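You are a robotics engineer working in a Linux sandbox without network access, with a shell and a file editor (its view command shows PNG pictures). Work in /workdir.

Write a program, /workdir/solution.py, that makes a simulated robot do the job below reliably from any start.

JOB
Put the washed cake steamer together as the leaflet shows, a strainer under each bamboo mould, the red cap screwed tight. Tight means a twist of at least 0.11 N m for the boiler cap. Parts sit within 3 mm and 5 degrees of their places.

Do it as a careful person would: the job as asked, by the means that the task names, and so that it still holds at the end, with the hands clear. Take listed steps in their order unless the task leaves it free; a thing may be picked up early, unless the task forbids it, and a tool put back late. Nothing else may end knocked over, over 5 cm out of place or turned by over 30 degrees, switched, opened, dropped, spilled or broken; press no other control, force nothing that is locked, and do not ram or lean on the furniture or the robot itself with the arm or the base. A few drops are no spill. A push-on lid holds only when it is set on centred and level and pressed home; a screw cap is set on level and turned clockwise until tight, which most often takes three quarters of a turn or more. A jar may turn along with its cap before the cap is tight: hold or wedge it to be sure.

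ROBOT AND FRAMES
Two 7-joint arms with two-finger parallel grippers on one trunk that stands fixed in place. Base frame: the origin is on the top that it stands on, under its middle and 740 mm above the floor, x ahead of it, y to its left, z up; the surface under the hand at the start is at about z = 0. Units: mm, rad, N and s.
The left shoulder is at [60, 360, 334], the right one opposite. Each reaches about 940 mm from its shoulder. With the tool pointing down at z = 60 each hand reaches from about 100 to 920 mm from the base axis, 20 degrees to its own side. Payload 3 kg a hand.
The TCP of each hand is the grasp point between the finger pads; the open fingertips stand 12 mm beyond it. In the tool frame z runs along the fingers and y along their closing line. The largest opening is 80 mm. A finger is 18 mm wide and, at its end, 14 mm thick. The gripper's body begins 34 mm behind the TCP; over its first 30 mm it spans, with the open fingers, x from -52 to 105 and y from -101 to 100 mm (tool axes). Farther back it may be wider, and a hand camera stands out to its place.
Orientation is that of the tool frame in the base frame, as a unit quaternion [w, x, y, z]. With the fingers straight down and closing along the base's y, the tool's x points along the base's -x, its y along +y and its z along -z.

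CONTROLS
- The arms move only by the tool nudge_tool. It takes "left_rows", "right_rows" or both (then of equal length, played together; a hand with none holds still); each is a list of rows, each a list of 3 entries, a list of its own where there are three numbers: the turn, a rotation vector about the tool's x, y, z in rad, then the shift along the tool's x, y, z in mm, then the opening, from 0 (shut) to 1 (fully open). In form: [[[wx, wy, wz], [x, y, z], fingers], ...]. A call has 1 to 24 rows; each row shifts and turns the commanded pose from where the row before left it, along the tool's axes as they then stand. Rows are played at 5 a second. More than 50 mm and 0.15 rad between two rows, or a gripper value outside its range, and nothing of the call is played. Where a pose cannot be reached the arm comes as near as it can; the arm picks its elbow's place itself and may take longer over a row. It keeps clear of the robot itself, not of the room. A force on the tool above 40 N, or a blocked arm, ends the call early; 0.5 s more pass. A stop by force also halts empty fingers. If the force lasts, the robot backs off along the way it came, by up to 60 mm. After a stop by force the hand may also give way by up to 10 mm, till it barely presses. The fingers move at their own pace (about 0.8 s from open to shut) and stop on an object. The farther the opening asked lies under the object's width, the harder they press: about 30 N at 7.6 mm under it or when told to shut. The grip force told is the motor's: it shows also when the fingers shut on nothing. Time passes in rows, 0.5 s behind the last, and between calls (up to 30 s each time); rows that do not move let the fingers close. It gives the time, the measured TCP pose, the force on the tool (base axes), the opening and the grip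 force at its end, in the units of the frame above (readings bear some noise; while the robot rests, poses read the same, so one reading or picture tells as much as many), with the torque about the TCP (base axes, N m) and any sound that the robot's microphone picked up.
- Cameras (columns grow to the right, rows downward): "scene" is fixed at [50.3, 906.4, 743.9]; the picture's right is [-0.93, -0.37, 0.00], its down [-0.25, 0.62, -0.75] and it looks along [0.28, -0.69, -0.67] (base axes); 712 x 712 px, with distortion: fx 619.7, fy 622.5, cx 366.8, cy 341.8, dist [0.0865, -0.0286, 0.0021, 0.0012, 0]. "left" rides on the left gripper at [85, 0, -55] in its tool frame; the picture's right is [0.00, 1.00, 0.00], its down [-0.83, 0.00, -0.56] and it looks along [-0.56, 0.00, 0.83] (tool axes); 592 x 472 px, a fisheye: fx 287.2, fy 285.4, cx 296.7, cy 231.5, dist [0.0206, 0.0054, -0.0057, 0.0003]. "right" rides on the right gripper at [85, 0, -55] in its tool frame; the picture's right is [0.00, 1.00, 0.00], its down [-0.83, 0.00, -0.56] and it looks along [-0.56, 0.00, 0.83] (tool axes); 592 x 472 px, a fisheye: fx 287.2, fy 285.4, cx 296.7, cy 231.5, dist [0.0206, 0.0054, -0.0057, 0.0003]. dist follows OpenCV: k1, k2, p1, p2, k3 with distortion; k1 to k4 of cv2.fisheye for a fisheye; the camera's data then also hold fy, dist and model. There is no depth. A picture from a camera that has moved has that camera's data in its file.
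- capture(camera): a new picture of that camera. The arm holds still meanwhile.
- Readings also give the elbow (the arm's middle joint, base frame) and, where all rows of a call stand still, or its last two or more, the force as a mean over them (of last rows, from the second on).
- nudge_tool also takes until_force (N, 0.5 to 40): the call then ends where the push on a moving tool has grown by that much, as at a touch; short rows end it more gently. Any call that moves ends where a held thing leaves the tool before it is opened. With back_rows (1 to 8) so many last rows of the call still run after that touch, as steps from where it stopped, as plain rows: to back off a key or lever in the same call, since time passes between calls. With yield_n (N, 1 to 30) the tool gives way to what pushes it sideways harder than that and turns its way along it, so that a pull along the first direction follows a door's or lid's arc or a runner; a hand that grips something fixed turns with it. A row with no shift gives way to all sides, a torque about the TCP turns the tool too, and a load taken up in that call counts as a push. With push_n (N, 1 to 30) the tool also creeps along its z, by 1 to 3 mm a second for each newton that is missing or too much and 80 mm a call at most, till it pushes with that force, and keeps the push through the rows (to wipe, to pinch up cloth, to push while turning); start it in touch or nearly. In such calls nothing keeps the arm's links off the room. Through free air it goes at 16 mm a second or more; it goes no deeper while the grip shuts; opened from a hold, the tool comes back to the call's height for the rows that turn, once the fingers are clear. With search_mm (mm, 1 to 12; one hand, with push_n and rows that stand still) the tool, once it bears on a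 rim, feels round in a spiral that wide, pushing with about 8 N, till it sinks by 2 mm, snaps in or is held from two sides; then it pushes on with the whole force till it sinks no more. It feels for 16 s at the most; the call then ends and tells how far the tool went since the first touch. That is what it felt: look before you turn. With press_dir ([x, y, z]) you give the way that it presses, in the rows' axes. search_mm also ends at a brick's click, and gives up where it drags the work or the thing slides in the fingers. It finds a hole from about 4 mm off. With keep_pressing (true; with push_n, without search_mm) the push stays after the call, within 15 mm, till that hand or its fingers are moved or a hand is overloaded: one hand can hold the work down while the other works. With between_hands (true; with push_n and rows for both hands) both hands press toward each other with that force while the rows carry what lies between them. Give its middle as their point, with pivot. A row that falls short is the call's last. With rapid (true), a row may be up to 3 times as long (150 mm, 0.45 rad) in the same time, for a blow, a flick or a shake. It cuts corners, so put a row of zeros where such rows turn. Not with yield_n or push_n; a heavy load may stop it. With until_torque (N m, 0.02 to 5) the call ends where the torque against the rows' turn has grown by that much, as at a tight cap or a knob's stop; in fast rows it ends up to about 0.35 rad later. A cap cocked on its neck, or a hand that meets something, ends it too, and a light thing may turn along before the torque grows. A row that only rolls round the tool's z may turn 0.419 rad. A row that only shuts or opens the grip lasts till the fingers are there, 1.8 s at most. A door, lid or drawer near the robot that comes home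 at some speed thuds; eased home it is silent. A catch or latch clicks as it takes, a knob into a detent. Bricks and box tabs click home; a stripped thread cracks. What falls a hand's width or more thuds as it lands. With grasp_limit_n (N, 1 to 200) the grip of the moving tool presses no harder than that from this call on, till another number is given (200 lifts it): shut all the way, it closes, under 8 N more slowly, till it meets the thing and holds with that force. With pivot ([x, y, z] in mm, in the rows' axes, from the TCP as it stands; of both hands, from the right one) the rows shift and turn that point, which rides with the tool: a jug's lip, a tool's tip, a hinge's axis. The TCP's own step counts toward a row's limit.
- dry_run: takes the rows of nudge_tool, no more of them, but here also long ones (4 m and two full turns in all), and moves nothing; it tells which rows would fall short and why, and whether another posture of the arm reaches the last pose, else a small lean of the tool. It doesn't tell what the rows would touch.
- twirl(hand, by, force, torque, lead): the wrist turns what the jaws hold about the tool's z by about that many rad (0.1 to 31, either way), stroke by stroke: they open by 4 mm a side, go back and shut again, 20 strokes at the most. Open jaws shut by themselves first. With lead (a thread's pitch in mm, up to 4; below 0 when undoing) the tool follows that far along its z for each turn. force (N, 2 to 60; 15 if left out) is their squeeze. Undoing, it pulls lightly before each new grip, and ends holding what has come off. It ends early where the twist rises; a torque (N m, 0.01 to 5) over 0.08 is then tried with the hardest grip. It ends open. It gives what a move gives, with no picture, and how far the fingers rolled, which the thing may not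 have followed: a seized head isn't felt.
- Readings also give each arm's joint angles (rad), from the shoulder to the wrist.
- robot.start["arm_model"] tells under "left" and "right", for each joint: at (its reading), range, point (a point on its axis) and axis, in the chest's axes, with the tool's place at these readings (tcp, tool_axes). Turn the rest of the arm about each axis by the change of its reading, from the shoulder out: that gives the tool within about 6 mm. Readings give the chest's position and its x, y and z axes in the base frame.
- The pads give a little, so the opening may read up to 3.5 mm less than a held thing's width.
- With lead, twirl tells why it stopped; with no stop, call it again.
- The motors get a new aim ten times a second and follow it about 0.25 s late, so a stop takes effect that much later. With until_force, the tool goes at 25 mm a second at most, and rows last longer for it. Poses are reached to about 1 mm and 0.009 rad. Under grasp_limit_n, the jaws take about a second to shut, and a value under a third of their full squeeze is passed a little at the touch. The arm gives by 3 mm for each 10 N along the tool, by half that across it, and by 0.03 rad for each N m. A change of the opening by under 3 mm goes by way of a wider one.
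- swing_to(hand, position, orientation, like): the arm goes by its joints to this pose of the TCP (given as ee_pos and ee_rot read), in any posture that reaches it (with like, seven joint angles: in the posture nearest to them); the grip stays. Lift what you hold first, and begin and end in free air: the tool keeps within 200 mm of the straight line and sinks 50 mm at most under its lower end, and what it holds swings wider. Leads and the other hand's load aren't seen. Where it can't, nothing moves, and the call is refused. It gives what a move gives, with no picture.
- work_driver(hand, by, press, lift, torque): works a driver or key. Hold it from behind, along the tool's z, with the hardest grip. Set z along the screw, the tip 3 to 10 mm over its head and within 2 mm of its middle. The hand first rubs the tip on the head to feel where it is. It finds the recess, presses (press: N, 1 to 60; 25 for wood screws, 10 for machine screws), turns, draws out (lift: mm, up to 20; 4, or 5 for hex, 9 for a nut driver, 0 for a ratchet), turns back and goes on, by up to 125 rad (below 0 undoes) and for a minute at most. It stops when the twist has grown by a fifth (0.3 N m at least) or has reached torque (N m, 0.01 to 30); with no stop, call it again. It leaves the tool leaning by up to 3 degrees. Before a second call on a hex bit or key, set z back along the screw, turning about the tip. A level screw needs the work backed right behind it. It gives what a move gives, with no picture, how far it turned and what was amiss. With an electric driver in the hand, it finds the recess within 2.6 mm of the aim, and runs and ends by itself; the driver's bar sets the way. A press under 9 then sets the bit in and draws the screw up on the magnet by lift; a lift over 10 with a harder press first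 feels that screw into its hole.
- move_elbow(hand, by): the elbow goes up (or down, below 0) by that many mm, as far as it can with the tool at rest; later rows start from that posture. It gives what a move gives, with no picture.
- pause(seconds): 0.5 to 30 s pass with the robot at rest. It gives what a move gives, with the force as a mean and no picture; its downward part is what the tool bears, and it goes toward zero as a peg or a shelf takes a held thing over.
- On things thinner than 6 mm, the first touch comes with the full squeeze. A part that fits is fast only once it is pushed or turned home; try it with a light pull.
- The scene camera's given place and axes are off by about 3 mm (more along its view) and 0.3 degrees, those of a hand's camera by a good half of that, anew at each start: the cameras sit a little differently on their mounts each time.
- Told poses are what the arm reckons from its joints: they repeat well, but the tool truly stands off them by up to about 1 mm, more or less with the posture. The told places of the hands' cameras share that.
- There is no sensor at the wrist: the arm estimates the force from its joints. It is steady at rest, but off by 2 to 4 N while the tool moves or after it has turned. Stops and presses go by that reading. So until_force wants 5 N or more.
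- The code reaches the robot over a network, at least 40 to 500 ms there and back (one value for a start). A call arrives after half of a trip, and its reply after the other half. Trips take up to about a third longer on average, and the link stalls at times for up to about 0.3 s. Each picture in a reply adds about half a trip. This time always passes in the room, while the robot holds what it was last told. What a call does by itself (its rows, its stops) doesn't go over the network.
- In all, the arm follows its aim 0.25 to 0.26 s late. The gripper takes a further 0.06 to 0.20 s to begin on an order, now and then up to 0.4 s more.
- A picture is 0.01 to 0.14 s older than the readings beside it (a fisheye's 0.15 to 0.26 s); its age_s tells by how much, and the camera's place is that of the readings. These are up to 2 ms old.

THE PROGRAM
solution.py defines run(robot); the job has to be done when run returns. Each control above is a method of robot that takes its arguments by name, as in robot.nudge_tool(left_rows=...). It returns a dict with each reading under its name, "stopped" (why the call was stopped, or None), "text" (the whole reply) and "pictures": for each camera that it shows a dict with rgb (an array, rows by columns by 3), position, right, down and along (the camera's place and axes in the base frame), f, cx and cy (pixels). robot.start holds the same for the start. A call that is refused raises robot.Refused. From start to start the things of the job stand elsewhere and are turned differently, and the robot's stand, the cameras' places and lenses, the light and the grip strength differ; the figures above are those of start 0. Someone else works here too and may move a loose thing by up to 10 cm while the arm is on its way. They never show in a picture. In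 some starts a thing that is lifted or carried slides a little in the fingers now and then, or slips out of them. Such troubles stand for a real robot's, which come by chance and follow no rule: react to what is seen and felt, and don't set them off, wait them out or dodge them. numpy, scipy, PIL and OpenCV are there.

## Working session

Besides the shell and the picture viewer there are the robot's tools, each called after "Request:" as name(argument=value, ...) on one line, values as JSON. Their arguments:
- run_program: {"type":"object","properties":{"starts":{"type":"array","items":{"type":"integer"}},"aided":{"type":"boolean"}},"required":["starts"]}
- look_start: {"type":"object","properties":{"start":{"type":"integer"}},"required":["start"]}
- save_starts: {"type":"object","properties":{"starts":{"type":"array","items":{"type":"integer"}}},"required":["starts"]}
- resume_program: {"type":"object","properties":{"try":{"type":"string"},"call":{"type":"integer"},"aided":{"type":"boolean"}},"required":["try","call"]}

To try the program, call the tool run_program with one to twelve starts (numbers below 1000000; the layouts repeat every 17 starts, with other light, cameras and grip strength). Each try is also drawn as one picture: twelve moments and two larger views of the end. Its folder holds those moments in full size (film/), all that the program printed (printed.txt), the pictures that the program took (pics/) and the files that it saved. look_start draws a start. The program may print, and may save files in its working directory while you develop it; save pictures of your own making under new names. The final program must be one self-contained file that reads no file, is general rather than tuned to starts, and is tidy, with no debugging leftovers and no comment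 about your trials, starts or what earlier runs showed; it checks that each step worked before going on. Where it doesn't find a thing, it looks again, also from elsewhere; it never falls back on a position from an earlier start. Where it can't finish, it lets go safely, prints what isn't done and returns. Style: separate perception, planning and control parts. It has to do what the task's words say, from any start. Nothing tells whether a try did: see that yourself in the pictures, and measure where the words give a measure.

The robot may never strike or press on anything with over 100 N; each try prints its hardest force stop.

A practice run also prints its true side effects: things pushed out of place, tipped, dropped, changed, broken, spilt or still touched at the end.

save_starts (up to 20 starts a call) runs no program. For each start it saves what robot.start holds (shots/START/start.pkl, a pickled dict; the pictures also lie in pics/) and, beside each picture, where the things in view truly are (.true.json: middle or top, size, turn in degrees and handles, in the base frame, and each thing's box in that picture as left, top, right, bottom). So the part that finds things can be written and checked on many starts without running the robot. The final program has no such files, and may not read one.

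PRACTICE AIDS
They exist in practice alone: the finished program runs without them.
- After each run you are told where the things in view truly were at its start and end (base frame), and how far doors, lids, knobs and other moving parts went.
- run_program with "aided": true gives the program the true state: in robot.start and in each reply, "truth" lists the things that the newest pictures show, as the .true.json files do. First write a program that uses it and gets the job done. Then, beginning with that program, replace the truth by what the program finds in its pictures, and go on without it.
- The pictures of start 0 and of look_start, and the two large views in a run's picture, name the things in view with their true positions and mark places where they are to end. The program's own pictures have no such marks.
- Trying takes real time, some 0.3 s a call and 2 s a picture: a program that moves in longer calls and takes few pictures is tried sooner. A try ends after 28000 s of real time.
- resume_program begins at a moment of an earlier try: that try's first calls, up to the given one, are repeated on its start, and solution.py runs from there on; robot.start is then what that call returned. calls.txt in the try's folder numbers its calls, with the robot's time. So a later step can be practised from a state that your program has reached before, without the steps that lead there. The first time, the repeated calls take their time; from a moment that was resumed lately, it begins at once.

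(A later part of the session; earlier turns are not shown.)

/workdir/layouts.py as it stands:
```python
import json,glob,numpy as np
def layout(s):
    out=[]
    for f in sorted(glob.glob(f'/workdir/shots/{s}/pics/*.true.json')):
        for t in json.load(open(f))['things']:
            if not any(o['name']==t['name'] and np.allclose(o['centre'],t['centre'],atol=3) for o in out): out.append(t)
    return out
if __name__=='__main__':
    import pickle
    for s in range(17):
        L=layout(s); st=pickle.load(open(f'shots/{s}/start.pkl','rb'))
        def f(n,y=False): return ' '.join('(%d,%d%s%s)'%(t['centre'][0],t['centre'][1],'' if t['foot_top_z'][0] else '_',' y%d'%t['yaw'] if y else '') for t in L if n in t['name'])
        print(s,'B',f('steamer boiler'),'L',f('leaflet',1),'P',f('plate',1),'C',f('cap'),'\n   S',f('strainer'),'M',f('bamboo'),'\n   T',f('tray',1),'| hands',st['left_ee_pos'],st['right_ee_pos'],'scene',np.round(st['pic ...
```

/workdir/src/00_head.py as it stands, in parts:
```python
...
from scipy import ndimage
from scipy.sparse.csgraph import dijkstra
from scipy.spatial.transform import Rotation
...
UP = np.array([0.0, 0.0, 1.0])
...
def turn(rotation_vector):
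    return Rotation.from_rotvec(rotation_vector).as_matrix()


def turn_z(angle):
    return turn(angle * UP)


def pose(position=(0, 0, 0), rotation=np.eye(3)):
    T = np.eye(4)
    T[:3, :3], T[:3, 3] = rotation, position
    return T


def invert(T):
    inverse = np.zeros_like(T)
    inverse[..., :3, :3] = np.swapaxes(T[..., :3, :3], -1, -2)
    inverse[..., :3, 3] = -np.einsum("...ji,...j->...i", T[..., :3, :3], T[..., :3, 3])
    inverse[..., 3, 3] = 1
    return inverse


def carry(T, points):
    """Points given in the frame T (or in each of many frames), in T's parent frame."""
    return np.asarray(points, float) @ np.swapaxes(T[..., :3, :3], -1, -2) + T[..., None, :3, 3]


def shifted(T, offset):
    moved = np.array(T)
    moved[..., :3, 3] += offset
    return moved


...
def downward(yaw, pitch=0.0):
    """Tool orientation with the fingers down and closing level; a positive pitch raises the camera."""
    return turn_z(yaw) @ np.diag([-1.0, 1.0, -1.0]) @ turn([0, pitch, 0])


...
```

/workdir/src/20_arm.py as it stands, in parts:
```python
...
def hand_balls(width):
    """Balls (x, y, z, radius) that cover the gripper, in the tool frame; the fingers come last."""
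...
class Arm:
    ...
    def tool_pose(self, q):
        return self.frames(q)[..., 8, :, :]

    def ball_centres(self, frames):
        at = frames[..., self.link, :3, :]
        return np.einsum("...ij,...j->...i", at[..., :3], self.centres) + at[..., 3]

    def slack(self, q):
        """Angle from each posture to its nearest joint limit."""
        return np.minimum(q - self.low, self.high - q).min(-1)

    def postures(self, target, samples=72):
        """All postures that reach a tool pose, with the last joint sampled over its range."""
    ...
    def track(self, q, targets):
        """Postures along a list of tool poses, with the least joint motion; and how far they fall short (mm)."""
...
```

```bash
cd /workdir && cat runs/005_start4/printed.txt | cut -c1-330 | tail -45
```

```text
go left (376, 348, 38) 77.9 [375.4, 348.5, 38.2] [0.0, -0.079, 0.997, 0.0] [0.131, 0.194, -0.019, 2.934, 0.274, 0.016, -0.003] None
  nud {} time: 79.3 | left_ee_pos: [375.6, 348.4, 38.3] | left_ee_rot: [0.0, -0.079, 0.997, 0.0] | left_wrist_force: [3.6, -1.1, -0.7] | left_mean force: [3.55, -0.96, -0.3] | left_ft_torque: [0.04, 0.47, -0.04] | left_width: 27.3 | left_gripper_force: 31.5 | left_joint angles: [0.131, 0.194, -0.019, 2.932, 0.274, 0.016, -0.003]
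go left (376, 348, 170) 81.1 [375.5, 348.9, 169.5] [-0.001, -0.079, 0.997, 0.0] [0.262, -0.41, -0.281, 2.974, -0.204, 0.576, 0.333] None
   TRUTH [([376.0, 349.0, 157.0], -171.0, 0, [135.0, 180.0])]
go left (335, 60, 170) 85.3 [334.3, 58.9, 168.9] [0.0, 0.709, 0.705, 0.003] [0.963, -0.117, -0.134, 2.697, -0.038, 0.562, -0.714] None
   TRUTH [([335.0, 59.0, 157.0], 90.0, 0, [134.0, 179.0])]
go left (335, 60, 140) 86.8 [335.2, 61.2, 140.4] [0.001, 0.705, 0.709, -0.004] [0.963, -0.037, -0.14, 2.709, 0.005, 0.466, -0.745] None
  nud {'until_force': 6} time: 88.8 | left_ee_pos: [335.5, 60.1, 128.9] | left_ee_rot: [0.002, 0.705, 0.709, -0.002] | left_wrist_force: [-1.3, 1.4, -1.8] | left_ft_torque: [-0.1, 0.03, -0.07] | left_width: 27.3 | left_gripper_force: 30.3 | left_joint angles: [0.963, 0.002, -0.134, 2.709, 0.007, 0.428, -0.744] | left joints allo
   TRUTH [([336.0, 60.0, 117.0], 90.0, 1, [93.0, 141.0])]
  nud {} time: 90.9 | left_ee_pos: [335.6, 60.0, 129.2] | left_ee_rot: [0.003, 0.705, 0.709, -0.001] | left_wrist_force: [-1.5, 1.4, -0.1] | left_mean force: [-1.47, 1.55, -0.49] | left_ft_torque: [-0.15, 0.01, 0.01] | left_width: 56.3 | left_gripper_force: 0.1 | left_joint angles: [0.963, 0.0, -0.134, 2.709, 0.007, 0.426, -0.74
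go left (335, 60, 220) 93.0 [335.6, 59.9, 219.9] [-0.003, 0.708, 0.706, -0.002] [0.941, -0.243, -0.119, 2.66, -0.037, 0.728, -0.721] None
   TRUTH [([334.0, 61.0, 113.0], 89.0, 3, [87.0, 139.0])]
go left (335, 100, 220) 97.1 [334.7, 99.9, 219.5] [0.0, -0.001, 1.0, -0.001] [0.668, -0.337, 0.096, 2.752, 0.049, 0.723, 0.724] None
   TRUTH [([334.0, 61.0, 113.0], 89.0, 3, [87.0, 139.0])]
go left (400, 300, 300) 99.6 [399.6, 299.8, 301.3] [0.0, 0.001, 1.0, -0.003] [0.436, -0.628, -0.258, 2.731, -0.169, 1.028, 0.312] None
go right (250, -150, 260) 101.4 [249.6, -150.1, 260.3] [0.0, 0.0, 1.0, -0.003] [0.042, -1.094, 0.833, 2.906, 0.757, 1.26, 0.227] None
go right (189, -57, 160) 103.0 [188.9, -56.4, 160.4] [-0.002, 0.001, 1.0, 0.003] [0.056, -0.873, 1.325, 2.845, 1.121, 0.977, 0.401] None
go right (189, -57, 15) 104.6 [190.0, -57.0, 15.4] [0.0, 0.0, 1.0, 0.001] [-0.585, -0.73, 2.133, 2.71, 1.592, 0.6, 0.091] None
  nud {} time: 106.7 | right_ee_pos: [190.0, -57.0, 15.3] | right_ee_rot: [0.0, 0.0, 1.0, 0.001] | right_wrist_force: [1.7, -1.2, 0.0] | right_mean force: [1.57, -1.23, 0.0] | right_ft_torque: [0.01, 0.12, 0.04] | right_width: 31.0 | right_gripper_force: 31.2 | right_joint angles: [-0.585, -0.731, 2.133, 2.71, 1.593, 0.6, 0.091]
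go right (189, -57, 180) 108.5 [188.2, -57.5, 180.3] [0.002, 0.0, 1.0, -0.001] [0.168, -0.798, 1.178, 2.857, 0.962, 0.932, 0.497] None
go right (293, 2, 170) 110.2 [293.0, 3.0, 169.5] [-0.002, 0.0, 1.0, -0.001] [-0.457, -0.55, 1.525, 2.562, 0.819, 0.798, 0.417] None
   TRUTH [([300.0, 206.0, 14.0], -138.0, 0, [4.0, 23.0]), ([216.0, 349.0, 14.0], -34.0, 0, [4.0, 23.0]), ([175.0, 413.0, 14.0], -78.0, 0, [4.0, 23.0]), ([292.0, 3.0, 164.0], 23.0, 0, [154.0, 173.0])]
go right (293, 2, 135) 111.6 [293.3, 2.4, 135.3] [0.002, -0.001, 1.0, 0.002] [-0.606, -0.517, 1.712, 2.571, 0.876, 0.688, 0.384] None
  nud {'until_force': 6} time: 113.3 | right_ee_pos: [292.7, 2.3, 126.6] | right_ee_rot: [0.002, -0.001, 1.0, 0.001] | right_wrist_force: [-0.1, -1.0, 0.1] | right_ft_torque: [0.1, -0.09, -0.13] | right_width: 31.0 | right_gripper_force: 31.1 | right_joint angles: [-0.644, -0.518, 1.761, 2.567, 0.894, 0.672, 0.374] | right joint
   TRUTH [([300.0, 206.0, 14.0], -138.0, 0, [4.0, 23.0]), ([216.0, 349.0, 14.0], -34.0, 0, [4.0, 23.0]), ([175.0, 413.0, 14.0], -78.0, 0, [4.0, 23.0]), ([292.0, 2.0, 121.0], 23.0, 1, [111.0, 131.0])]
  nud {} time: 115.3 | right_ee_pos: [293.7, 2.1, 126.6] | right_ee_rot: [0.002, -0.001, 1.0, 0.001] | right_wrist_force: [0.4, -1.1, -0.2] | right_mean force: [0.25, -1.11, -0.22] | right_ft_torque: [0.02, 0.03, -0.15] | right_width: 48.1 | right_gripper_force: 0.1 | right_joint angles: [-0.649, -0.518, 1.763, 2.566, 0.894, 0.6
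go right (293, 2, 200) 116.5 [292.9, 2.1, 201.3] [0.0, 0.0, 1.0, 0.001] [-0.337, -0.574, 1.372, 2.555, 0.768, 0.874, 0.445] None
   TRUTH [([300.0, 206.0, 14.0], -138.0, 0, [4.0, 23.0]), ([216.0, 349.0, 14.0], -34.0, 0, [4.0, 23.0]), ([175.0, 413.0, 14.0], -78.0, 0, [4.0, 23.0]), ([290.0, 4.0, 112.0], 23.0, 3, [101.0, 122.0])]
go right (395, -383, 200) 119.8 [393.7, -383.2, 199.6] [-0.002, -0.001, 1.0, 0.001] [-0.651, -0.518, 0.672, 2.878, 0.475, 0.745, -0.414] None
go right (395, -383, 62) 121.6 [397.0, -383.0, 62.1] [0.003, 0.001, 1.0, -0.003] [-0.84, 0.157, 0.616, 2.868, -0.606, 0.168, 0.37] None
  nud {} time: 123.7 | right_ee_pos: [396.1, -382.8, 61.9] | right_ee_rot: [0.003, 0.001, 1.0, -0.002] | right_wrist_force: [0.6, -0.5, -0.3] | right_mean force: [0.89, -0.36, -0.22] | right_ft_torque: [-0.08, 0.01, -0.22] | right_width: 44.4 | right_gripper_force: 30.7 | right_joint angles: [-0.841, 0.157, 0.616, 2.871, -0.606,
go right (395, -383, 230) 125.8 [395.1, -382.8, 229.6] [-0.003, -0.002, 1.0, 0.001] [-0.71, -0.632, 0.707, 2.838, 0.518, 0.887, -0.457] None
go right (293, 2, 230) 128.6 [294.2, 1.5, 229.4] [0.001, 0.002, 1.0, 0.001] [-0.342, -0.754, 1.318, 2.519, 0.866, 1.056, 0.367] None
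   TRUTH [([282.0, -437.0, 42.0], -7.0, 0, [4.0, 79.0]), ([294.0, 1.0, 209.0], -115.0, 0, [172.0, 247.0]), ([379.0, -177.0, 42.0], 155.0, 0, [4.0, 79.0]), ([199.0, -234.0, 42.0], 174.0, 0, [4.0, 79.0])]
go right (293, 2, 185) 130.2 [293.7, 1.6, 185.1] [0.001, 0.002, 1.0, 0.001] [-0.429, -0.716, 1.471, 2.545, 0.939, 0.941, 0.335] None
   TRUTH [([282.0, -437.0, 42.0], -7.0, 0, [4.0, 79.0]), ([293.0, 2.0, 165.0], -115.0, 0, [127.0, 203.0]), ([379.0, -177.0, 42.0], 155.0, 0, [4.0, 79.0]), ([199.0, -234.0, 42.0], 174.0, 0, [4.0, 79.0])]
  nud {'until_force': 6} time: 132.6 | right_ee_pos: [294.1, 2.3, 174.4] | right_ee_rot: [0.0, 0.002, 1.0, 0.002] | right_wrist_force: [-0.3, 0.1, -0.1] | right_ft_torque: [-0.06, 0.09, 0.02] | right_width: 44.4 | right_gripper_force: 30.7 | right_joint angles: [-0.459, -0.702, 1.515, 2.545, 0.955, 0.911, 0.33] | right joints al
   TRUTH [([282.0, -437.0, 42.0], -7.0, 0, [4.0, 79.0]), ([293.0, 2.0, 154.0], -115.0, 1, [117.0, 192.0]), ([379.0, -177.0, 42.0], 155.0, 0, [4.0, 79.0]), ([199.0, -234.0, 42.0], 174.0, 0, [4.0, 79.0])]
  nud {} time: 134.5 | right_ee_pos: [294.1, 2.4, 174.3] | right_ee_rot: [0.0, 0.002, 1.0, 0.001] | right_wrist_force: [-0.2, 0.2, 0.2] | right_mean force: [-0.05, 0.11, 0.18] | right_ft_torque: [-0.14, 0.0, 0.0] | right_width: 72.5 | right_gripper_force: 0.0 | right_joint angles: [-0.461, -0.702, 1.515, 2.545, 0.955, 0.911, 0.3
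go right (293, 2, 240) 135.7 [293.1, 1.9, 241.1] [0.002, -0.003, 1.0, -0.002] [-0.319, -0.763, 1.283, 2.508, 0.841, 1.084, 0.375] None
   TRUTH [([282.0, -437.0, 42.0], -7.0, 0, [4.0, 79.0]), ([290.0, 3.0, 140.0], -115.0, 3, [101.0, 179.0]), ([379.0, -177.0, 42.0], 155.0, 0, [4.0, 79.0]), ([199.0, -234.0, 42.0], 174.0, 0, [4.0, 79.0])]
swing 1.9906258583068848 3.1000000000000227 time: 138.8 | right_ee_pos: [400.2, -300.2, 299.8] | right_ee_rot: [0.001, -0.001, 1.0, 0.002] | right_wrist_force: [0.1, -0.2, 0.1] | right_ft_torque: [-0.07, 0.09, -0.13] | right_width: 80.0 | right_gripper_force: 0.1 | right_joint angles: [-0.106, -0.627, 0.272, 2.733, 0.19, 1.025, 
swing 2.129891872406006 3.299999999999983 time: 142.1 | right_ee_pos: [398.6, -303.5, 309.5] | right_ee_rot: [0.005, 0.003, 1.0, -0.001] | right_wrist_force: [0.1, -0.5, 0.9] | right_ft_torque: [-0.01, -0.12, -0.03] | right_width: 80.0 | right_gripper_force: 0.1 | right_joint angles: [0.325, -0.639, -0.154, 2.728, -0.11, 1.038, 
swing 1.112297534942627 1.700000000000017 time: 143.8 | right_ee_pos: [452.6, -438.0, 229.9] | right_ee_rot: [-0.002, -0.005, 1.0, 0.013] | right_wrist_force: [-0.3, 1.3, 0.9] | right_ft_torque: [-0.02, -0.05, -0.08] | right_width: 80.0 | right_gripper_force: 0.1 | right_joint angles: [0.152, -0.304, -0.368, 2.669, -0.119, 0.77,
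swing 3.323882579803467 2.3999999999999773 time: 146.2 | right_ee_pos: [671.3, -235.4, 228.0] | right_ee_rot: [0.003, 0.007, 0.999, -0.032] | right_wrist_force: [-0.7, 0.8, 2.8] | right_ft_torque: [-0.21, -0.13, -0.02] | right_width: 80.0 | right_gripper_force: 0.0 | right_joint angles: [0.407, 0.346, -0.208, 1.888, 0.007, 0.923
```

```bash
cd /workdir && tail -8 runs/005_start4/printed.txt | cut -c1-700; grep -i twirl runs/00[5-8]*/printed.txt | cut -c1-900; cat runs/005_start4/calls.txt | head -30; python3 -c "
import pickle
s=pickle.load(open('shots/4/start.pkl','rb'));print(s.keys());print(s['arm_model']['right']);print(s['text'])"
```

```text
   TRUTH [([282.0, -437.0, 42.0], -7.0, 0, [4.0, 79.0]), ([293.0, 2.0, 154.0], -115.0, 1, [117.0, 192.0]), ([379.0, -177.0, 42.0], 155.0, 0, [4.0, 79.0]), ([199.0, -234.0, 42.0], 174.0, 0, [4.0, 79.0])]
  nud {} time: 134.5 | right_ee_pos: [294.1, 2.4, 174.3] | right_ee_rot: [0.0, 0.002, 1.0, 0.001] | right_wrist_force: [-0.2, 0.2, 0.2] | right_mean force: [-0.05, 0.11, 0.18] | right_ft_torque: [-0.14, 0.0, 0.0] | right_width: 72.5 | right_gripper_force: 0.0 | right_joint angles: [-0.461, -0.702, 1.515, 2.545, 0.955, 0.911, 0.33] | right joints allow a turn about the tool's z of: [1.745, -4.538] None
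go right (293, 2, 240) 135.7 [293.1, 1.9, 241.1] [0.002, -0.003, 1.0, -0.002] [-0.319, -0.763, 1.283, 2.508, 0.841, 1.084, 0.375] None
   TRUTH [([282.0, -437.0, 42.0], -7.0, 0, [4.0, 79.0]), ([290.0, 3.0, 140.0], -115.0, 3, [101.0, 179.0]), ([379.0, -177.0, 42.0], 155.0, 0, [4.0, 79.0]), ([199.0, -234.0, 42.0], 174.0, 0, [4.0, 79.0])]
swing 1.9906258583068848 3.1000000000000227 time: 138.8 | right_ee_pos: [400.2, -300.2, 299.8] | right_ee_rot: [0.001, -0.001, 1.0, 0.002] | right_wrist_force: [0.1, -0.2, 0.1] | right_ft_torque: [-0.07, 0.09, -0.13] | right_width: 80.0 | right_gripper_force: 0.1 | right_joint angles: [-0.106, -0.627, 0.272, 2.733, 0.19, 1.025, 0.016]
swing 2.129891872406006 3.299999999999983 time: 142.1 | right_ee_pos: [398.6, -303.5, 309.5] | right_ee_rot: [0.005, 0.003, 1.0, -0.001] | right_wrist_force: [0.1, -0.5, 0.9] | right_ft_torque: [-0.01, -0.12, -0.03] | right_width: 80.0 | right_gripper_force: 0.1 | right_joint angles: [0.325, -0.639, -0.154, 2.728, -0.11, 1.038, 0.265] | the right forearm leant on something, up to 147 N | hardest press of base, trunk or arm so far: 84 N | stops so far: 1 | stopped (right hand): the arm was blocked (forearm on something outside); the commanded pose is now the measured one
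swing 1.112297534942627 1.700000000000017 time: 143.8 | right_ee_pos: [452.6, -438.0, 229.9] | right_ee_rot: [-0.002, -0.005, 1.0, 0.013] | right_wrist_force: [-0.3, 1.3, 0.9] | right_ft_torque: [-0.02, -0.05, -0.08] | right_width: 80.0 | right_gripper_force: 0.1 | right_joint angles: [0.152, -0.304, -0.368, 2.669, -0.119, 0.77, -0.124] | hardest press of base, trunk or arm so far: 84 N | stops so far: 2, the hardest at 76 N | stopped (right hand): the force on the tool passed its limit at 76 N (the readings are from after the stop); the commanded pose is now the measured one
swing 3.323882579803467 2.3999999999999773 time: 146.2 | right_ee_pos: [671.3, -235.4, 228.0] | right_ee_rot: [0.003, 0.007, 0.999, -0.032] | right_wrist_force: [-0.7, 0.8, 2.8] | right_ft_torque: [-0.21, -0.13, -0.02] | right_width: 80.0 | right_gripper_force: 0.0 | right_joint angles: [0.407, 0.346, -0.208, 1.888, 0.007, 0.923, 0.222] | hardest press of base, trunk or arm so far: 84 N | stops so far: 3, the hardest at 76 N | stopped (right hand): the force on the tool passed its limit at 40 N (the readings are from after the stop); the commanded pose is now the measured one
runs/008_start4/printed.txt:twirl [334.1, -75.8, 110.7] [-0.1, -0.4, -1.3] [-0.21, -0.19, -1.49] [0.17, -0.06, 0.07] 54.5 yaw -10.2 t 143.3 fingers rolled: 0.593 | strokes: 3 | stopped: the twist at the wrist rose to the torque asked for
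runs/008_start4/printed.txt:twirl [334.2, -76.0, 110.5] [0.7, -0.1, -2.2] [0.57, -0.12, -2.3] [0.14, 0.19, 0.13] 56.3 yaw -19.2 t 156.8 fingers rolled: 0.035 | strokes: 2 | stopped: the twist at the wrist rose to the torque asked for
1 3.3 s nudge_tool
2 6.0 s nudge_tool
3 8.0 s nudge_tool
4 9.4 s nudge_tool
5 11.2 s nudge_tool
6 13.0 s nudge_tool
7 13.3 s capture
8 14.4 s nudge_tool
9 16.4 s nudge_tool
10 16.7 s capture
11 68.9 s twirl
12 69.2 s capture
13 71.1 s nudge_tool
14 71.4 s capture
15 73.8 s nudge_tool
16 75.7 s nudge_tool
17 77.9 s nudge_tool
18 79.3 s nudge_tool
19 81.1 s nudge_tool
20 81.4 s capture
21 85.3 s nudge_tool
22 85.6 s capture
23 86.8 s nudge_tool
24 88.8 s nudge_tool
25 89.1 s capture
26 90.9 s nudge_tool
27 93.0 s nudge_tool
28 93.4 s capture
29 97.1 s nudge_tool
30 97.4 s capture
dict_keys(['stopped', 'text', 'time', 'left_ee_pos', 'left_ee_rot', 'left_wrist_force', 'left_ft_torque', 'left_width', 'left_gripper_force', 'left_joint angles', 'left_elbow', 'right_ee_pos', 'right_ee_rot', 'right_wrist_force', 'right_ft_torque', 'right_width', 'right_gripper_force', 'right_joint angles', 'right_elbow', 'chest position', 'chest axes', 'pictures', 'arm_model'])
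{'at': [0.0473, -0.94981, -0.02042, 2.76879, -0.01815, 1.32139, 0.0377], 'range': [[-2.86234, 2.86234], [-1.72788, 1.72788], [-2.86234, 2.86234], [0.10472, 3.03687], [-2.86234, 2.86234], [-0.57596, 3.12414], [-3.64774, 2.07694]], 'point': [[60.0, -360.0, 0.0], [60.0, -360.0, 0.0], [-196.7, -372.2, 183.9], [-148.7, -371.6, 251.0], [243.5, -357.4, 236.6], [243.5, -357.4, 236.6], [331.6, -354.0, 129.7]], 'axis': [[0.0, 0.0, 1.0], [-0.0473, 0.9989, 0.0], [-0.8124, -0.0385, 0.5819], [-0.0354, 0.9992, 0.0166], [0.9686, 0.0384, -0.2457], [-0.0399, 0.9992, -0.0011], [0.0013, -0.001, -1.0]], 'slides': [False, False, False, False, False, False, False], 'tcp': [331.8, -354.1, 29.7], 'tool_axes': [[-1.0, -0.0023, -0.0013], [-0.0023, 1.0, -0.001], [0.0013, -0.001, -1.0]]}
time: 0.0
left_ee_pos: [570.7, 5.4, 280.7]
left_ee_rot: [-0.001, 0.0, 1.0, 0.0]
left_wrist_force: [0.0, 0.0, 0.0]
left_ft_torque: [0.0, 0.0, 0.0]
left_width: 80.0
left_gripper_force: 0.0
left_joint angles: [0.538, 0.269, 0.075, 1.848, -0.023, 1.026, 0.621]
left_elbow: [196.9, 271.0, 617.0]
right_ee_pos: [331.8, -353.9, 363.7]
right_ee_rot: [0.001, -0.002, 1.0, -0.001]
right_wrist_force: [0.0, 0.0, 0.0]
right_ft_torque: [0.0, 0.0, 0.0]
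right_width: 80.0
right_gripper_force: 0.1
right_joint angles: [0.047, -0.949, -0.021, 2.768, -0.017, 1.321, 0.038]
right_elbow: [-148.9, -371.9, 585.1]
chest position: [-0.1, 0.0, 334.0]
chest axes: [[1.0, 0.0004, 0.0], [-0.0004, 1.0, 0.0], [0.0, 0.0, 1.0]]
```

```bash
cd /workdir && cat > src/05_things.py <<'EOF'

# ======================================================================================
# The things of the job. Each frame has its origin in the middle of the thing's foot.
# ======================================================================================

@dataclass(frozen=True)
class Kind:
    name: str
    radius: float     # where the fingers take it
    height: float
    grip: float       # height of the TCP over its foot
    overlap: float    # how far it goes down over what holds it


CAP = Kind("cap", 18.5, 18.0, 16.0, 5.0)
PLATE = Kind("nozzle plate", 14.0, 44.0, 35.0, 10.0)
STRAINER = Kind("strainer", 16.0, 19.0, 17.0, 15.0)
MOULD = Kind("mould", 22.5, 75.0, 60.0, 19.0)

BOILER_HALF, BOILER_RIM = np.array([135.0, 80.0]), 96.0     # x points from the middle to the neck
DECK_EDGE = 63.0
NECK, NECK_RADIUS, NECK_BORE = np.array([100.0, 0.0, 113.0]), 13.5, 10.0
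CAP_SEAT = np.array([100.0, 0.0, 109.0])
THREAD_PITCH = 2.5
PLATE_SEAT = np.array([-35.0, 0.0, 86.0])
PLATE_HALF, PLATE_FACE = np.array([100.0, 81.0]), 11.0
NOZZLES = np.array([(x, y, 26.0) for x in (-58, 58) for y in (-42, 42)])
NOZZLE_RADIUS = 11.3
TRAY_HALF, TRAY_FLOOR, TRAY_RIM = np.array([180.0, 160.0]), 4.0, 14.0
LEAFLET_HALF_WIDTH, LEAFLET_LENGTH, LEAFLET_LEAN = 210.0, 305.0, np.radians(30)   # origin under its front edge


@dataclass(eq=False)
class Thing:
    kind: Kind
    pose: np.ndarray
    fitted: bool = False


@dataclass
class Scene:
    boiler: np.ndarray = None
    leaflet: np.ndarray = None
    trays: list = field(default_factory=list)
    walls: list = field(default_factory=list)      # frames on the wall's foot, x into the wall
    things: list = field(default_factory=list)

    def loose(self, kind):
        return [thing for thing in self.things if thing.kind is kind and not thing.fitted]

    def ground(self, point):
        """Height of the table or the tray under a point."""
        on_tray = any((np.abs(carry(invert(tray), point)[0, :2]) < TRAY_HALF).all() for tray in self.trays)
        return TRAY_FLOOR if on_tray else 0.0
EOF
cat > src/25_plan.py <<'EOF'


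# ======================================================================================
# Planning: free space, ways through it, grasps
# ======================================================================================

class Solid:
    """A box (half its length and width) or an upright cylinder (a radius) between two heights of a frame."""

    def __init__(self, frame, half, bottom, top, at=(0, 0)):
        self.rotation = frame[:3, :3]
        self.centre = carry(frame, [at[0], at[1], (bottom + top) / 2])[0]
        self.round = np.ndim(half) == 0
        self.half = np.append(half, (top - bottom) / 2)
        self.extent = np.abs(self.rotation) @ np.append(np.ones(2) * half, self.half[-1])

    def distance(self, points):
        p = np.abs((points - self.centre) @ self.rotation)
        beyond = (np.stack([np.hypot(p[:, 0], p[:, 1]), p[:, 2]], 1) if self.round else p) - self.half
        return np.linalg.norm(np.maximum(beyond, 0), axis=1) + np.minimum(beyond.max(1), 0)


def solids_of(thing):
    if thing.kind is not PLATE:
        return [Solid(thing.pose, thing.kind.radius, 0, thing.kind.height)]
    return ([Solid(thing.pose, PLATE_HALF, 0, PLATE_FACE), Solid(thing.pose, PLATE.radius, 0, PLATE.height)]
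            + [Solid(thing.pose, NOZZLE_RADIUS, 0, nozzle[2], nozzle) for nozzle in NOZZLES])


def solids_in(scene, without=None):
    """Everything that the arms must not touch: the robot's own mast, the room and the things."""
    base = pose()
    solids = [Solid(base, 54, 0, 90), Solid(base, (100, 32), 50, 116, (-24, 0)),
              Solid(pose([-10, 0, 110], turn([0, -0.208, 0])), 26, 0, 800), Solid(base, (200, 200), 860, 1100, (-130, 0))]
    solids += [Solid(wall, (500, 2000), -1000, 2000, (500, 0)) for wall in scene.walls]
    if scene.boiler is None or scene.leaflet is None:
        return solids + [Solid(base, (330, 900), 0, 125, (470, 0)), Solid(base, (130, 900), 0, 250, (690, 0))]
    solids += [Solid(scene.boiler, BOILER_HALF, 0, BOILER_RIM), Solid(scene.boiler, NECK_RADIUS, 0, NECK[2], NECK),
               Solid(scene.leaflet @ pose(rotation=turn([0, LEAFLET_LEAN, 0])), (60, LEAFLET_HALF_WIDTH + 5),
                     0, LEAFLET_LENGTH + 5, (57, 0))]
    for tray, side in itertools.product(scene.trays, (-1, 1)):
        solids += [Solid(tray, (4, TRAY_HALF[1]), 0, TRAY_RIM, (side * (TRAY_HALF[0] - 4), 0)),
                   Solid(tray, (TRAY_HALF[0], 4), 0, TRAY_RIM, (0, side * (TRAY_HALF[1] - 4)))]
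    return solids + [solid for thing in scene.things if thing is not without for solid in solids_of(thing)]


def load_balls(kind, grasp):
    """Balls that cover a held thing, in the tool frame; grasp is the tool's pose in the thing's frame."""
    if kind is PLATE:
        centres, radius = list(itertools.product(np.linspace(-88, 88, 7), np.linspace(-69, 69, 6), [12])), 19
    else:
        count = int(np.ceil(kind.height / 25))
        centres, radius = [(0, 0, (k + 0.5) * kind.height / count) for k in range(count)], kind.radius + 3
    return np.column_stack([carry(invert(grasp), centres), np.full(len(centres), radius)])


class Space:
    """The room that one arm has, with its fingers at some width and perhaps a load, among solids and the other arm.

    A room of zero means that the margins are just kept. They are narrow for work and wide for travel.
    """

    AMPLE = 30.0
    WORK = {"arm": 16, "body": 6, "finger": 3}
    TRAVEL = {"arm": 18, "body": 22, "finger": 20}

    def __init__(self, arm, solids, other, width, margins, load=None, no_load_in=()):
        self.arm, self.solids, self.no_load_in = arm, solids, no_load_in
        hand = hand_balls(width)
        load = np.zeros((0, 4)) if load is None else load
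        self.tool_balls = np.vstack([hand, load])
        self.tool_reach = self.tool_balls[:, 3] + np.repeat(
            [margins["body"], margins["finger"], margins["finger"]], [len(hand) - 12, 12, len(load)])
        self.is_load = np.arange(len(self.tool_balls)) >= len(hand)
        self.moving = arm.link > 1
        self.arm_reach = arm.radii[self.moving] + margins["arm"]
        self.other = other

    def room_of_balls(self, centres, reach, solids, other=None):
        """Least free distance round each set of balls."""
        points, reaches = centres.reshape(-1, 3), np.tile(reach, len(centres))
        room = np.full(len(points), self.AMPLE)
        watch = reach.max() + self.AMPLE
        low, high = points.min(0) - watch, points.max(0) + watch
        for solid in solids:
            if (solid.centre + solid.extent > low).all() and (solid.centre - solid.extent < high).all():
                near = np.flatnonzero((np.abs(points - solid.centre) < solid.extent + watch).all(1))
                room[near] = np.minimum(room[near], solid.distance(points[near]) - reaches[near])
        if other is not None:
            near = np.flatnonzero(((points > other[:, :3].min(0) - 75 - watch)
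                                   & (points < other[:, :3].max(0) + 75 + watch)).all(1))
            gaps = (cdist(points[near], other[:, :3]) - other[:, 3]).min(1, initial=np.inf)
            room[near] = np.minimum(room[near], gaps - reaches[near] - 10)
        return room.reshape(len(centres), -1).min(1)

    def room_of_tool(self, poses):
        centres = carry(poses, self.tool_balls[:, :3])
        room = self.room_of_balls(centres, self.tool_reach, self.solids, self.other)
        body = slice(0, np.count_nonzero(~self.is_load) - 12)
        room = np.minimum(room, (centres[:, body, 2] - self.tool_reach[body]).min(1) - TRAY_FLOOR)
        if self.no_load_in:
            room = np.minimum(room, self.room_of_balls(centres[:, self.is_load], self.tool_reach[self.is_load],
                                                       self.no_load_in))
        return room

    def room(self, q):
        """The room of each of a list of postures."""
        arm, frames = self.arm, self.arm.frames(q)
        centres = arm.ball_centres(frames)
        moving = centres[:, self.moving]
        room = np.minimum(self.room_of_tool(frames[:, 8]),
                          self.room_of_balls(moving, self.arm_reach, self.solids, self.other))
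        room = np.minimum(room, (moving[..., 2] - self.arm_reach).min(1) - TRAY_RIM)
        tool = carry(frames[:, 8], self.tool_balls[::2, :3])
        for balls, radii, against, margin in ((tool, self.tool_balls[::2, 3], arm.link <= 4, 14),
                                              (centres[:, arm.link >= 5], arm.radii[arm.link >= 5], arm.link <= 2, 10)):
            own = centres[:, against]
            squares = ((balls ** 2).sum(-1)[:, :, None] + (own ** 2).sum(-1)[:, None]
                       - 2 * balls @ np.swapaxes(own, 1, 2))
            gaps = np.sqrt(np.maximum(squares, 0)) - radii[:, None] - arm.radii[against]
            room = np.minimum(room, gaps.min((1, 2)) - margin)
        return room


JOINT_WEIGHT = np.array([1.0, 1.0, 0.8, 0.8, 0.5, 0.5, 0.25])


def effort(a, b):
    return np.linalg.norm((a - b) * JOINT_WEIGHT, axis=-1)


def joint_line(a, b):
    return a + np.linspace(0, 1, int(effort(a, b) / 0.025) + 3)[:, None] * (b - a)


def swings_along(arm, a, b):
    """Cuts a joint move into pieces in which the tool keeps near the straight line, as swing_to wants it."""
    points = arm.tool_pose(joint_line(a, b))[:, :3, 3]
    chord = np.linspace(points[0], points[-1], len(points))
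    sinks = min(points[0, 2], points[-1, 2]) - points[:, 2].min()
    if np.linalg.norm(points - chord, axis=1).max() < 130 and sinks < 25:
        return [b]
    return swings_along(arm, a, (a + b) / 2) + swings_along(arm, (a + b) / 2, b)


def find_way(space, start, goal, rng, upright=None, most_lean=np.pi):
    """Postures to swing through from start to goal, by a lazily checked road map; None if there is no way.

    upright is the load's axis in the tool frame, which may lean by most_lean at the most.
    """
    arm = space.arm
    end_rooms = np.minimum(space.room(np.array([start, goal])), 0)

    def free(q):
        needed = np.minimum(0, np.minimum(end_rooms[0] - 1 + 60 * effort(q, start), end_rooms[1] - 1 + 60 * effort(q, goal)))
        level = True if upright is None else arm.tool_pose(q)[:, 2, :3] @ upright > np.cos(most_lean)
        return (space.room(q) >= needed) & level

    def raised(q):
        return arm.track(q, [shifted(arm.tool_pose(q), rise * UP) for rise in (40, 80, 130, 190, 260)])[0]

    nodes = np.vstack([start, goal, raised(start), raised(goal)])
    known = {}
    for spread in (0.0, 0.25, 0.5, 0.8, 1.2):
        if spread:
            ends = nodes[rng.integers(12, size=(2, 120))]
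            fresh = ends[0] + rng.random((120, 1)) * (ends[1] - ends[0]) + rng.normal(0, spread, (120, 7))
            fresh = np.clip(fresh, arm.low + 0.1, arm.high - 0.1)
            nodes = np.vstack([nodes, fresh[free(fresh)][:50]])
        cost = effort(nodes[:, None], nodes[None]) + 0.3
        cost[arm.slack(nodes) < min(0.03, arm.slack(nodes[:2]).min())] = np.inf
        for (i, j), passable in known.items():
            if not passable:
                cost[i, j] = cost[j, i] = np.inf
        for _ in range(150):
            length, before = dijkstra(cost, indices=0, return_predecessors=True)
            if not np.isfinite(length[1]):
                break
            route = [1]
            while route[0] != 0:
                route.insert(0, before[route[0]])
            for i, j in zip(route, route[1:]):
                if (i, j) not in known:
                    known[i, j] = free(joint_line(nodes[i], nodes[j])).all()
                if not known[i, j]:
                    cost[i, j] = cost[j, i] = np.inf
                    break
            else:
                return [q for i, j in zip(route, route[1:]) for q in swings_along(arm, nodes[i], nodes[j])]
    return None


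@dataclass
class Approach:
    """A way to a pose of the tool: swing to the posture, then go straight through the poses."""
    posture: np.ndarray
    poses: list
    cost: float
    choice: int


def approaches(work, travel, ways, keep=60):
    """Postures that follow each of some lists of tool poses, the first one in free air and the last at work."""
    arm, ways = work.arm, np.array(ways)
    fits = (work.room_of_tool(ways[:, -1]) > 0) & (travel.room_of_tool(ways[:, 0]) > 0)
    found = [(index, q) for index in np.flatnonzero(fits) for q in arm.postures(ways[index, -1], 48)]
    if not found:
        return []
    choice, q = (np.array(column) for column in zip(*found))
    choice, q = choice[arm.slack(q) > 0.06], q[arm.slack(q) > 0.06]
    if not len(q):
        return []
    room = work.room(q)
    best = [k for k in np.argsort(awkwardness(arm, q) - room / 15)[:keep * 6] if room[k] > 0]
    if not best:
        return []
    choice, q, room = choice[best], q[best], room[best]
    back = ways[choice, ::-1]
    steps = [shifted(back[:, k], s * (back[:, k + 1, :3, 3] - back[:, k, :3, 3]))
             for k in range(ways.shape[1] - 1) for s in (0.25, 0.5, 0.75, 1)]
    path, short = arm.track(q, steps)
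    room = np.minimum(room, work.room(path.reshape(-1, 7)).reshape(len(q), -1).min(1))
    path = np.concatenate([q[:, None], path], 1)
    bustle = np.abs(np.diff(path, axis=1)).sum(1).max(1)
    good = (room > 0) & (short < 1) & (arm.slack(path).min(1) > 0.06) & (travel.room(path[:, -1]) > 0) & (bustle < 1.2)
    cost = 8 / (np.maximum(room, 0) + 3) + awkwardness(arm, path).max(1) + bustle
    return [Approach(path[k, -1], list(ways[choice[k]]), cost[k], choice[k])
            for k in np.argsort(cost) if good[k]][:keep]


def awkwardness(arm, q):
    """A cost for postures near joint limits, with a low or flung-out elbow or a twisted shoulder."""
    return (0.12 / np.maximum(arm.slack(q), 0.02) + 0.15 * np.abs(q[..., 2]) + 0.1 * np.abs(q[..., 4])
            + 0.6 * np.maximum(np.abs(q[..., 1]) - 0.9, 0) + 0.5 * np.maximum(np.abs(q[..., 0]) - 1.7, 0))
EOF
sed -i 's/^from scipy.sparse.csgraph import dijkstra/from scipy.sparse.csgraph import dijkstra\nfrom scipy.spatial.distance import cdist/' src/00_head.py
cat > build.py <<'EOF'
import sys,glob,os
def source(extra=()):
    return ''.join(open(f).read() for f in sorted(glob.glob('/workdir/src/[0-9]*.py'))+list(extra))
def load(extra=()):
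    import types
    m=types.ModuleType('sol'); sys.modules['sol']=m
    open('/tmp/sol_dev.py','w').write(source(extra))
    exec(compile(source(extra),'/tmp/sol_dev.py','exec'),m.__dict__); return m
if __name__=='__main__':
    open('/workdir/solution.py','w').write(source(['/workdir/dev/'+e+'.py' for e in sys.argv[1:]]))
EOF
mkdir -p dev
cat > t_feas.py <<'EOF'
import build,pickle,time,sys,numpy as np
from layouts import layout
S=build.load(); globals().update({k:v for k,v in S.__dict__.items() if not k.startswith('__')})
KINDS={'boiler cap':CAP,'nozzle plate':PLATE,'steam strainer':STRAINER,'bamboo mould':MOULD}
def scene_of(s):
    sc=Scene()
    for t in layout(s):
        c=t['centre']; y=np.radians(t['yaw']); f=t['foot_top_z'][0]
        if t['name'] in KINDS: sc.things.append(Thing(KINDS[t['name']],pose([c[0],c[1],f],turn_z(y))))
        elif 'boiler' in t['name']: sc.boiler=pose([c[0],c[1],0],turn_z(y))
        elif 'leaflet' in t['name']: sc.leaflet=pose([c[0],c[1],0],turn_z(y+np.pi/2))@pose([-96.5,0,0])
        elif 'tray' in t['name']: sc.trays.append(pose([c[0],c[1],0],turn_z(y+np.pi/2)))
    by=sc.boiler[1,3]
    if len(sc.trays)<2: sc.trays.append(pose([355,by+320,0]))
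    sc.walls=[pose([0,by-560,0],turn_z(-np.pi/2)),pose([790,0,0])]
    return sc
st=pickle.load(open('shots/4/start.pkl','rb'))
arms={h:Arm(h,st['arm_model'][h],np.array(st['chest position'])) for h in('left','right')}
def balls(arm,q):
    fr=arm.frames(q); hb=np.array([(0,-60,-60,55),(0,60,-60,55),(70,0,-60,45),(0,0,-10,45)],float)
    return np.vstack([np.column_stack([arm.ball_centres(fr),arm.radii]),np.column_stack([carry(fr[8],hb[:,:3]),hb[:,3]])])
if __name__=='__main__':
  park={}
  for h,sg in(('left',1),('right',-1)):
    a=arms[h]; Q=a.postures(pose([380,sg*360,600],downward(0,0.5)),200); q=Q[np.argmin(np.abs(Q[:,0])+np.abs(Q[:,2]))]; park[h]=q; print(h,q.round(2),a.frames(q)[[4,5],:3,3].round())
  for s in range(17):
    sc=scene_of(s); t0=time.time(); out=[]
    for th in sc.things:
        res=[]
        for h in arms:
            a=arms[h]; o='left' if h=='right' else 'right'; ob=balls(arms[o],park[o]); sol=solids_in(sc,th); w=2*th.kind.radius+22
            work=Space(a,sol,ob,w,Space.WORK); trav=Space(a,solids_in(sc),ob,w,Space.TRAVEL)
            r='-'
            for pitch in(0,15,-15,30,45):
                ways=[]
                for yaw in np.arange(0,360,15):
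                    T=pose(th.pose[:3,3]+th.kind.grip*UP,downward(np.radians(yaw),np.radians(pitch)))
                    ways.append([shifted(T,-50*T[:3,2]+30*UP),shifted(T,0*UP)])
                A=approaches(work,trav,ways)
                if A: r='%d:%.1f'%(pitch,A[0].cost); 
                if A and A[0].cost<3: break
            res.append(r)
        out.append('%s(%d,%d) %s'%(th.kind.name[0],*th.pose[:2,3],'|'.join(res)))
    print(s,'%.1fs'%(time.time()-t0),'  '.join(out),flush=True)
EOF
OMP_NUM_THREADS=1 python3 t_feas.py
```

```text
left [-0.02 -0.3   0.02 -1.65  0.    0.85 -0.79] [[ 45. 362. 660.]
 [402. 361. 824.]]
right [ 0.02 -0.3  -0.02 -1.65 -0.    0.85  0.79] [[  45. -362.  660.]
 [ 402. -361.  824.]]
0 1.4s n(415,401) 0:1.2|15:1.1  m(486,-223) 0:0.5|0:0.7  s(195,354) -|-  m(348,-402) 15:1.1|0:2.6  s(222,593) 0:1.9|-  m(273,-397) 0:1.9|30:3.1  s(363,208) 45:3.1|-15:2.5  m(246,-196) 0:0.7|15:1.9  c(178,-85) 0:1.6|0:2.8
1 1.1s n(406,365) 0:1.4|15:0.8  s(205,404) 45:2.0|-15:3.7  m(242,-303) 0:1.0|30:2.4  s(166,125) 0:2.2|0:0.8  m(389,-435) 30:2.3|0:1.7  s(139,21) 0:1.9|0:1.9  m(489,72) 0:0.7|0:0.7  s(491,137) 30:1.6|15:2.9  m(305,-414) 15:1.1|15:2.3  c(485,-55) 0:1.5|0:1.5
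2 1.7s n(409,249) 0:1.1|0:0.5  s(228,209) 0:2.6|0:0.6  m(447,-533) -|0:0.8  m(385,-438) 30:1.0|0:1.5  s(149,-24) -|-  m(144,-100) 0:0.9|15:2.0  s(154,35) 0:1.8|0:1.2  m(238,-417) 15:1.5|30:1.9  c(201,-175) -15:1.3|-15:2.2
3 1.9s n(348,392) 0:2.4|15:0.8  s(180,117) 0:2.2|0:0.9  m(346,-200) 0:0.7|0:1.9  s(268,285) 0:3.0|0:0.8  m(493,-387) 30:1.0|0:0.8  s(450,228) 0:1.0|0:0.8  m(169,-43) 0:1.2|0:1.9  s(280,560) 0:1.9|-  m(303,-345) 0:0.8|15:2.2  c(407,-422) -|0:2.5
4 1.9s n(376,348) 0:1.7|0:0.7  s(300,206) -|-  m(282,-437) -15:1.2|-15:2.6  s(216,349) -15:3.9|-15:1.5  m(395,-383) 15:0.8|0:1.5  s(175,413) -15:2.9|-  m(379,-177) 0:0.8|0:1.3  s(189,-57) 0:1.5|0:2.6  m(199,-234) 0:0.7|30:2.1  c(327,-268) 0:0.6|0:2.1
5 1.2s n(411,352) 0:1.3|0:0.9  s(189,464) 15:2.2|-  m(475,4) 0:1.1|0:1.1  s(203,368) 45:2.1|-15:2.3  m(467,-412) 30:1.1|0:0.9  s(212,262) 45:2.0|0:0.9  m(323,-228) 0:0.5|0:2.7  s(154,6) 0:2.2|0:2.1  m(204,-257) 0:0.8|30:2.4  c(309,-319) 0:0.8|0:2.3
6 1.5s n(420,345) 0:1.2|0:0.9  s(316,552) 0:1.6|-  m(491,-33) 0:0.8|0:0.8  s(152,115) 0:2.0|0:0.8  m(275,-355) 0:1.2|15:2.8  s(196,372) -|-  m(460,-269) 0:0.6|0:0.9  s(282,397) 0:2.6|0:1.7  m(384,-382) 15:0.8|0:1.6  c(202,-247) 0:1.3|-
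7 1.5s n(420,145) 0:0.8|0:0.5  s(115,143) 0:2.6|0:0.9  m(311,-509) -|0:2.4  s(297,136) 0:1.9|0:0.6  m(445,-417) 30:1.2|0:1.0  s(217,46) 0:1.7|0:1.2  m(139,-165) 0:0.8|15:2.3  s(506,-107) 15:1.0|15:1.2  m(416,-642) -|0:0.7  c(470,-240) -|-
8 1.5s n(420,345) 0:1.2|0:0.9  s(308,426) 0:2.2|-15:3.5  m(479,-293) 0:0.7|0:0.8  s(255,338) 15:1.7|0:1.3  m(483,-414) 30:1.4|0:0.8  m(323,-311) 0:0.5|15:1.8  s(486,84) 0:2.6|0:2.5  m(319,-416) 15:1.0|15:2.2  c(254,-203) 0:0.7|0:2.2
9 1.1s n(420,245) 0:1.0|0:0.5  s(240,110) -15:2.3|-15:1.8  m(210,-279) 0:1.0|30:2.9  s(95,-17) -|-  m(473,-425) 45:1.9|0:0.8  s(499,-98) 30:2.2|30:2.1  m(474,-174) 0:1.1|0:1.3  s(176,-32) 0:1.5|0:1.9  m(332,-485) 45:1.9|0:2.1  c(160,-113) 0:0.9|0:2.1
10 1.9s n(418,309) 0:1.2|0:0.7  s(129,180) 15:1.7|15:0.7  m(232,-191) 0:0.6|15:2.2  m(451,-422) 30:1.1|0:0.9  s(413,427) 0:1.3|30:1.8  m(496,-63) 0:0.9|0:1.1  s(240,261) 15:1.7|0:0.7  m(199,-273) 0:1.1|45:2.4  c(246,-409) 15:1.8|15:2.2
11 2.1s n(412,140) 0:0.8|0:0.5  s(344,3) -|-  m(404,-442) 30:1.2|0:1.3  s(244,350) 15:1.8|0:2.1  m(433,-640) -|0:0.7  s(117,-173) 15:0.7|15:1.7  m(248,-446) -15:1.9|15:2.6  s(226,186) 0:2.3|0:0.6  m(196,-564) -|15:1.9  c(353,-644) -|30:3.0
12 2.0s n(412,193) 0:1.0|0:0.5  s(128,155) 15:1.6|0:0.8  m(427,-385) 15:1.1|0:1.1  s(423,66) 0:0.8|0:0.9  m(410,-515) -|0:1.0  s(203,-193) -15:1.5|-15:2.6  m(333,-386) 0:1.1|15:2.2  s(124,-104) 0:1.0|0:2.2  m(219,-365) 30:2.8|-  c(194,-451) -|-
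13 1.8s n(403,180) 0:1.0|0:0.5  s(232,359) 15:1.9|15:1.6  m(392,-588) -|0:0.9  s(494,28) -|-  m(476,-290) 0:1.1|0:1.3  s(217,-105) -|-  m(258,-441) 15:1.9|15:2.5  s(317,11) -15:2.0|-15:1.8  m(211,-580) -|15:1.6  c(150,-99) 0:0.9|0:2.0
14 1.9s n(414,369) 0:1.3|15:0.8  s(226,442) 15:2.5|30:2.5  m(497,-193) 0:0.5|0:0.7  m(236,-370) 15:1.3|30:2.2  s(214,384) 45:3.3|30:3.2  m(406,-275) 0:0.5|0:1.3  s(195,242) -15:3.2|0:1.5  m(497,-407) 30:1.4|0:0.8  c(422,-407) 30:1.9|30:2.2
15 2.0s n(410,337) 0:1.3|0:0.8  s(241,225) 0:2.9|0:1.1  m(482,32) 0:0.9|0:0.8  s(278,360) 15:2.0|0:1.2  m(318,-371) 0:0.8|15:1.7  s(221,401) 15:2.2|-15:1.6  m(390,-210) 0:0.6|0:1.2  s(156,130) 0:2.3|0:0.8  m(478,-271) 0:0.6|0:0.8  c(204,-275) 0:1.0|30:4.4
16 1.2s n(420,145) 0:0.8|0:0.5  s(386,282) 0:3.0|0:1.9  m(189,-555) -|15:2.2  s(176,-233) -|-  m(463,-467) -|0:0.8  s(121,245) -15:2.6|-15:1.0  m(480,-292) 0:1.0|0:1.1  s(171,-143) 0:0.7|0:2.2  m(375,-572) -|0:1.0  c(136,-489) -|-15:3.9
```

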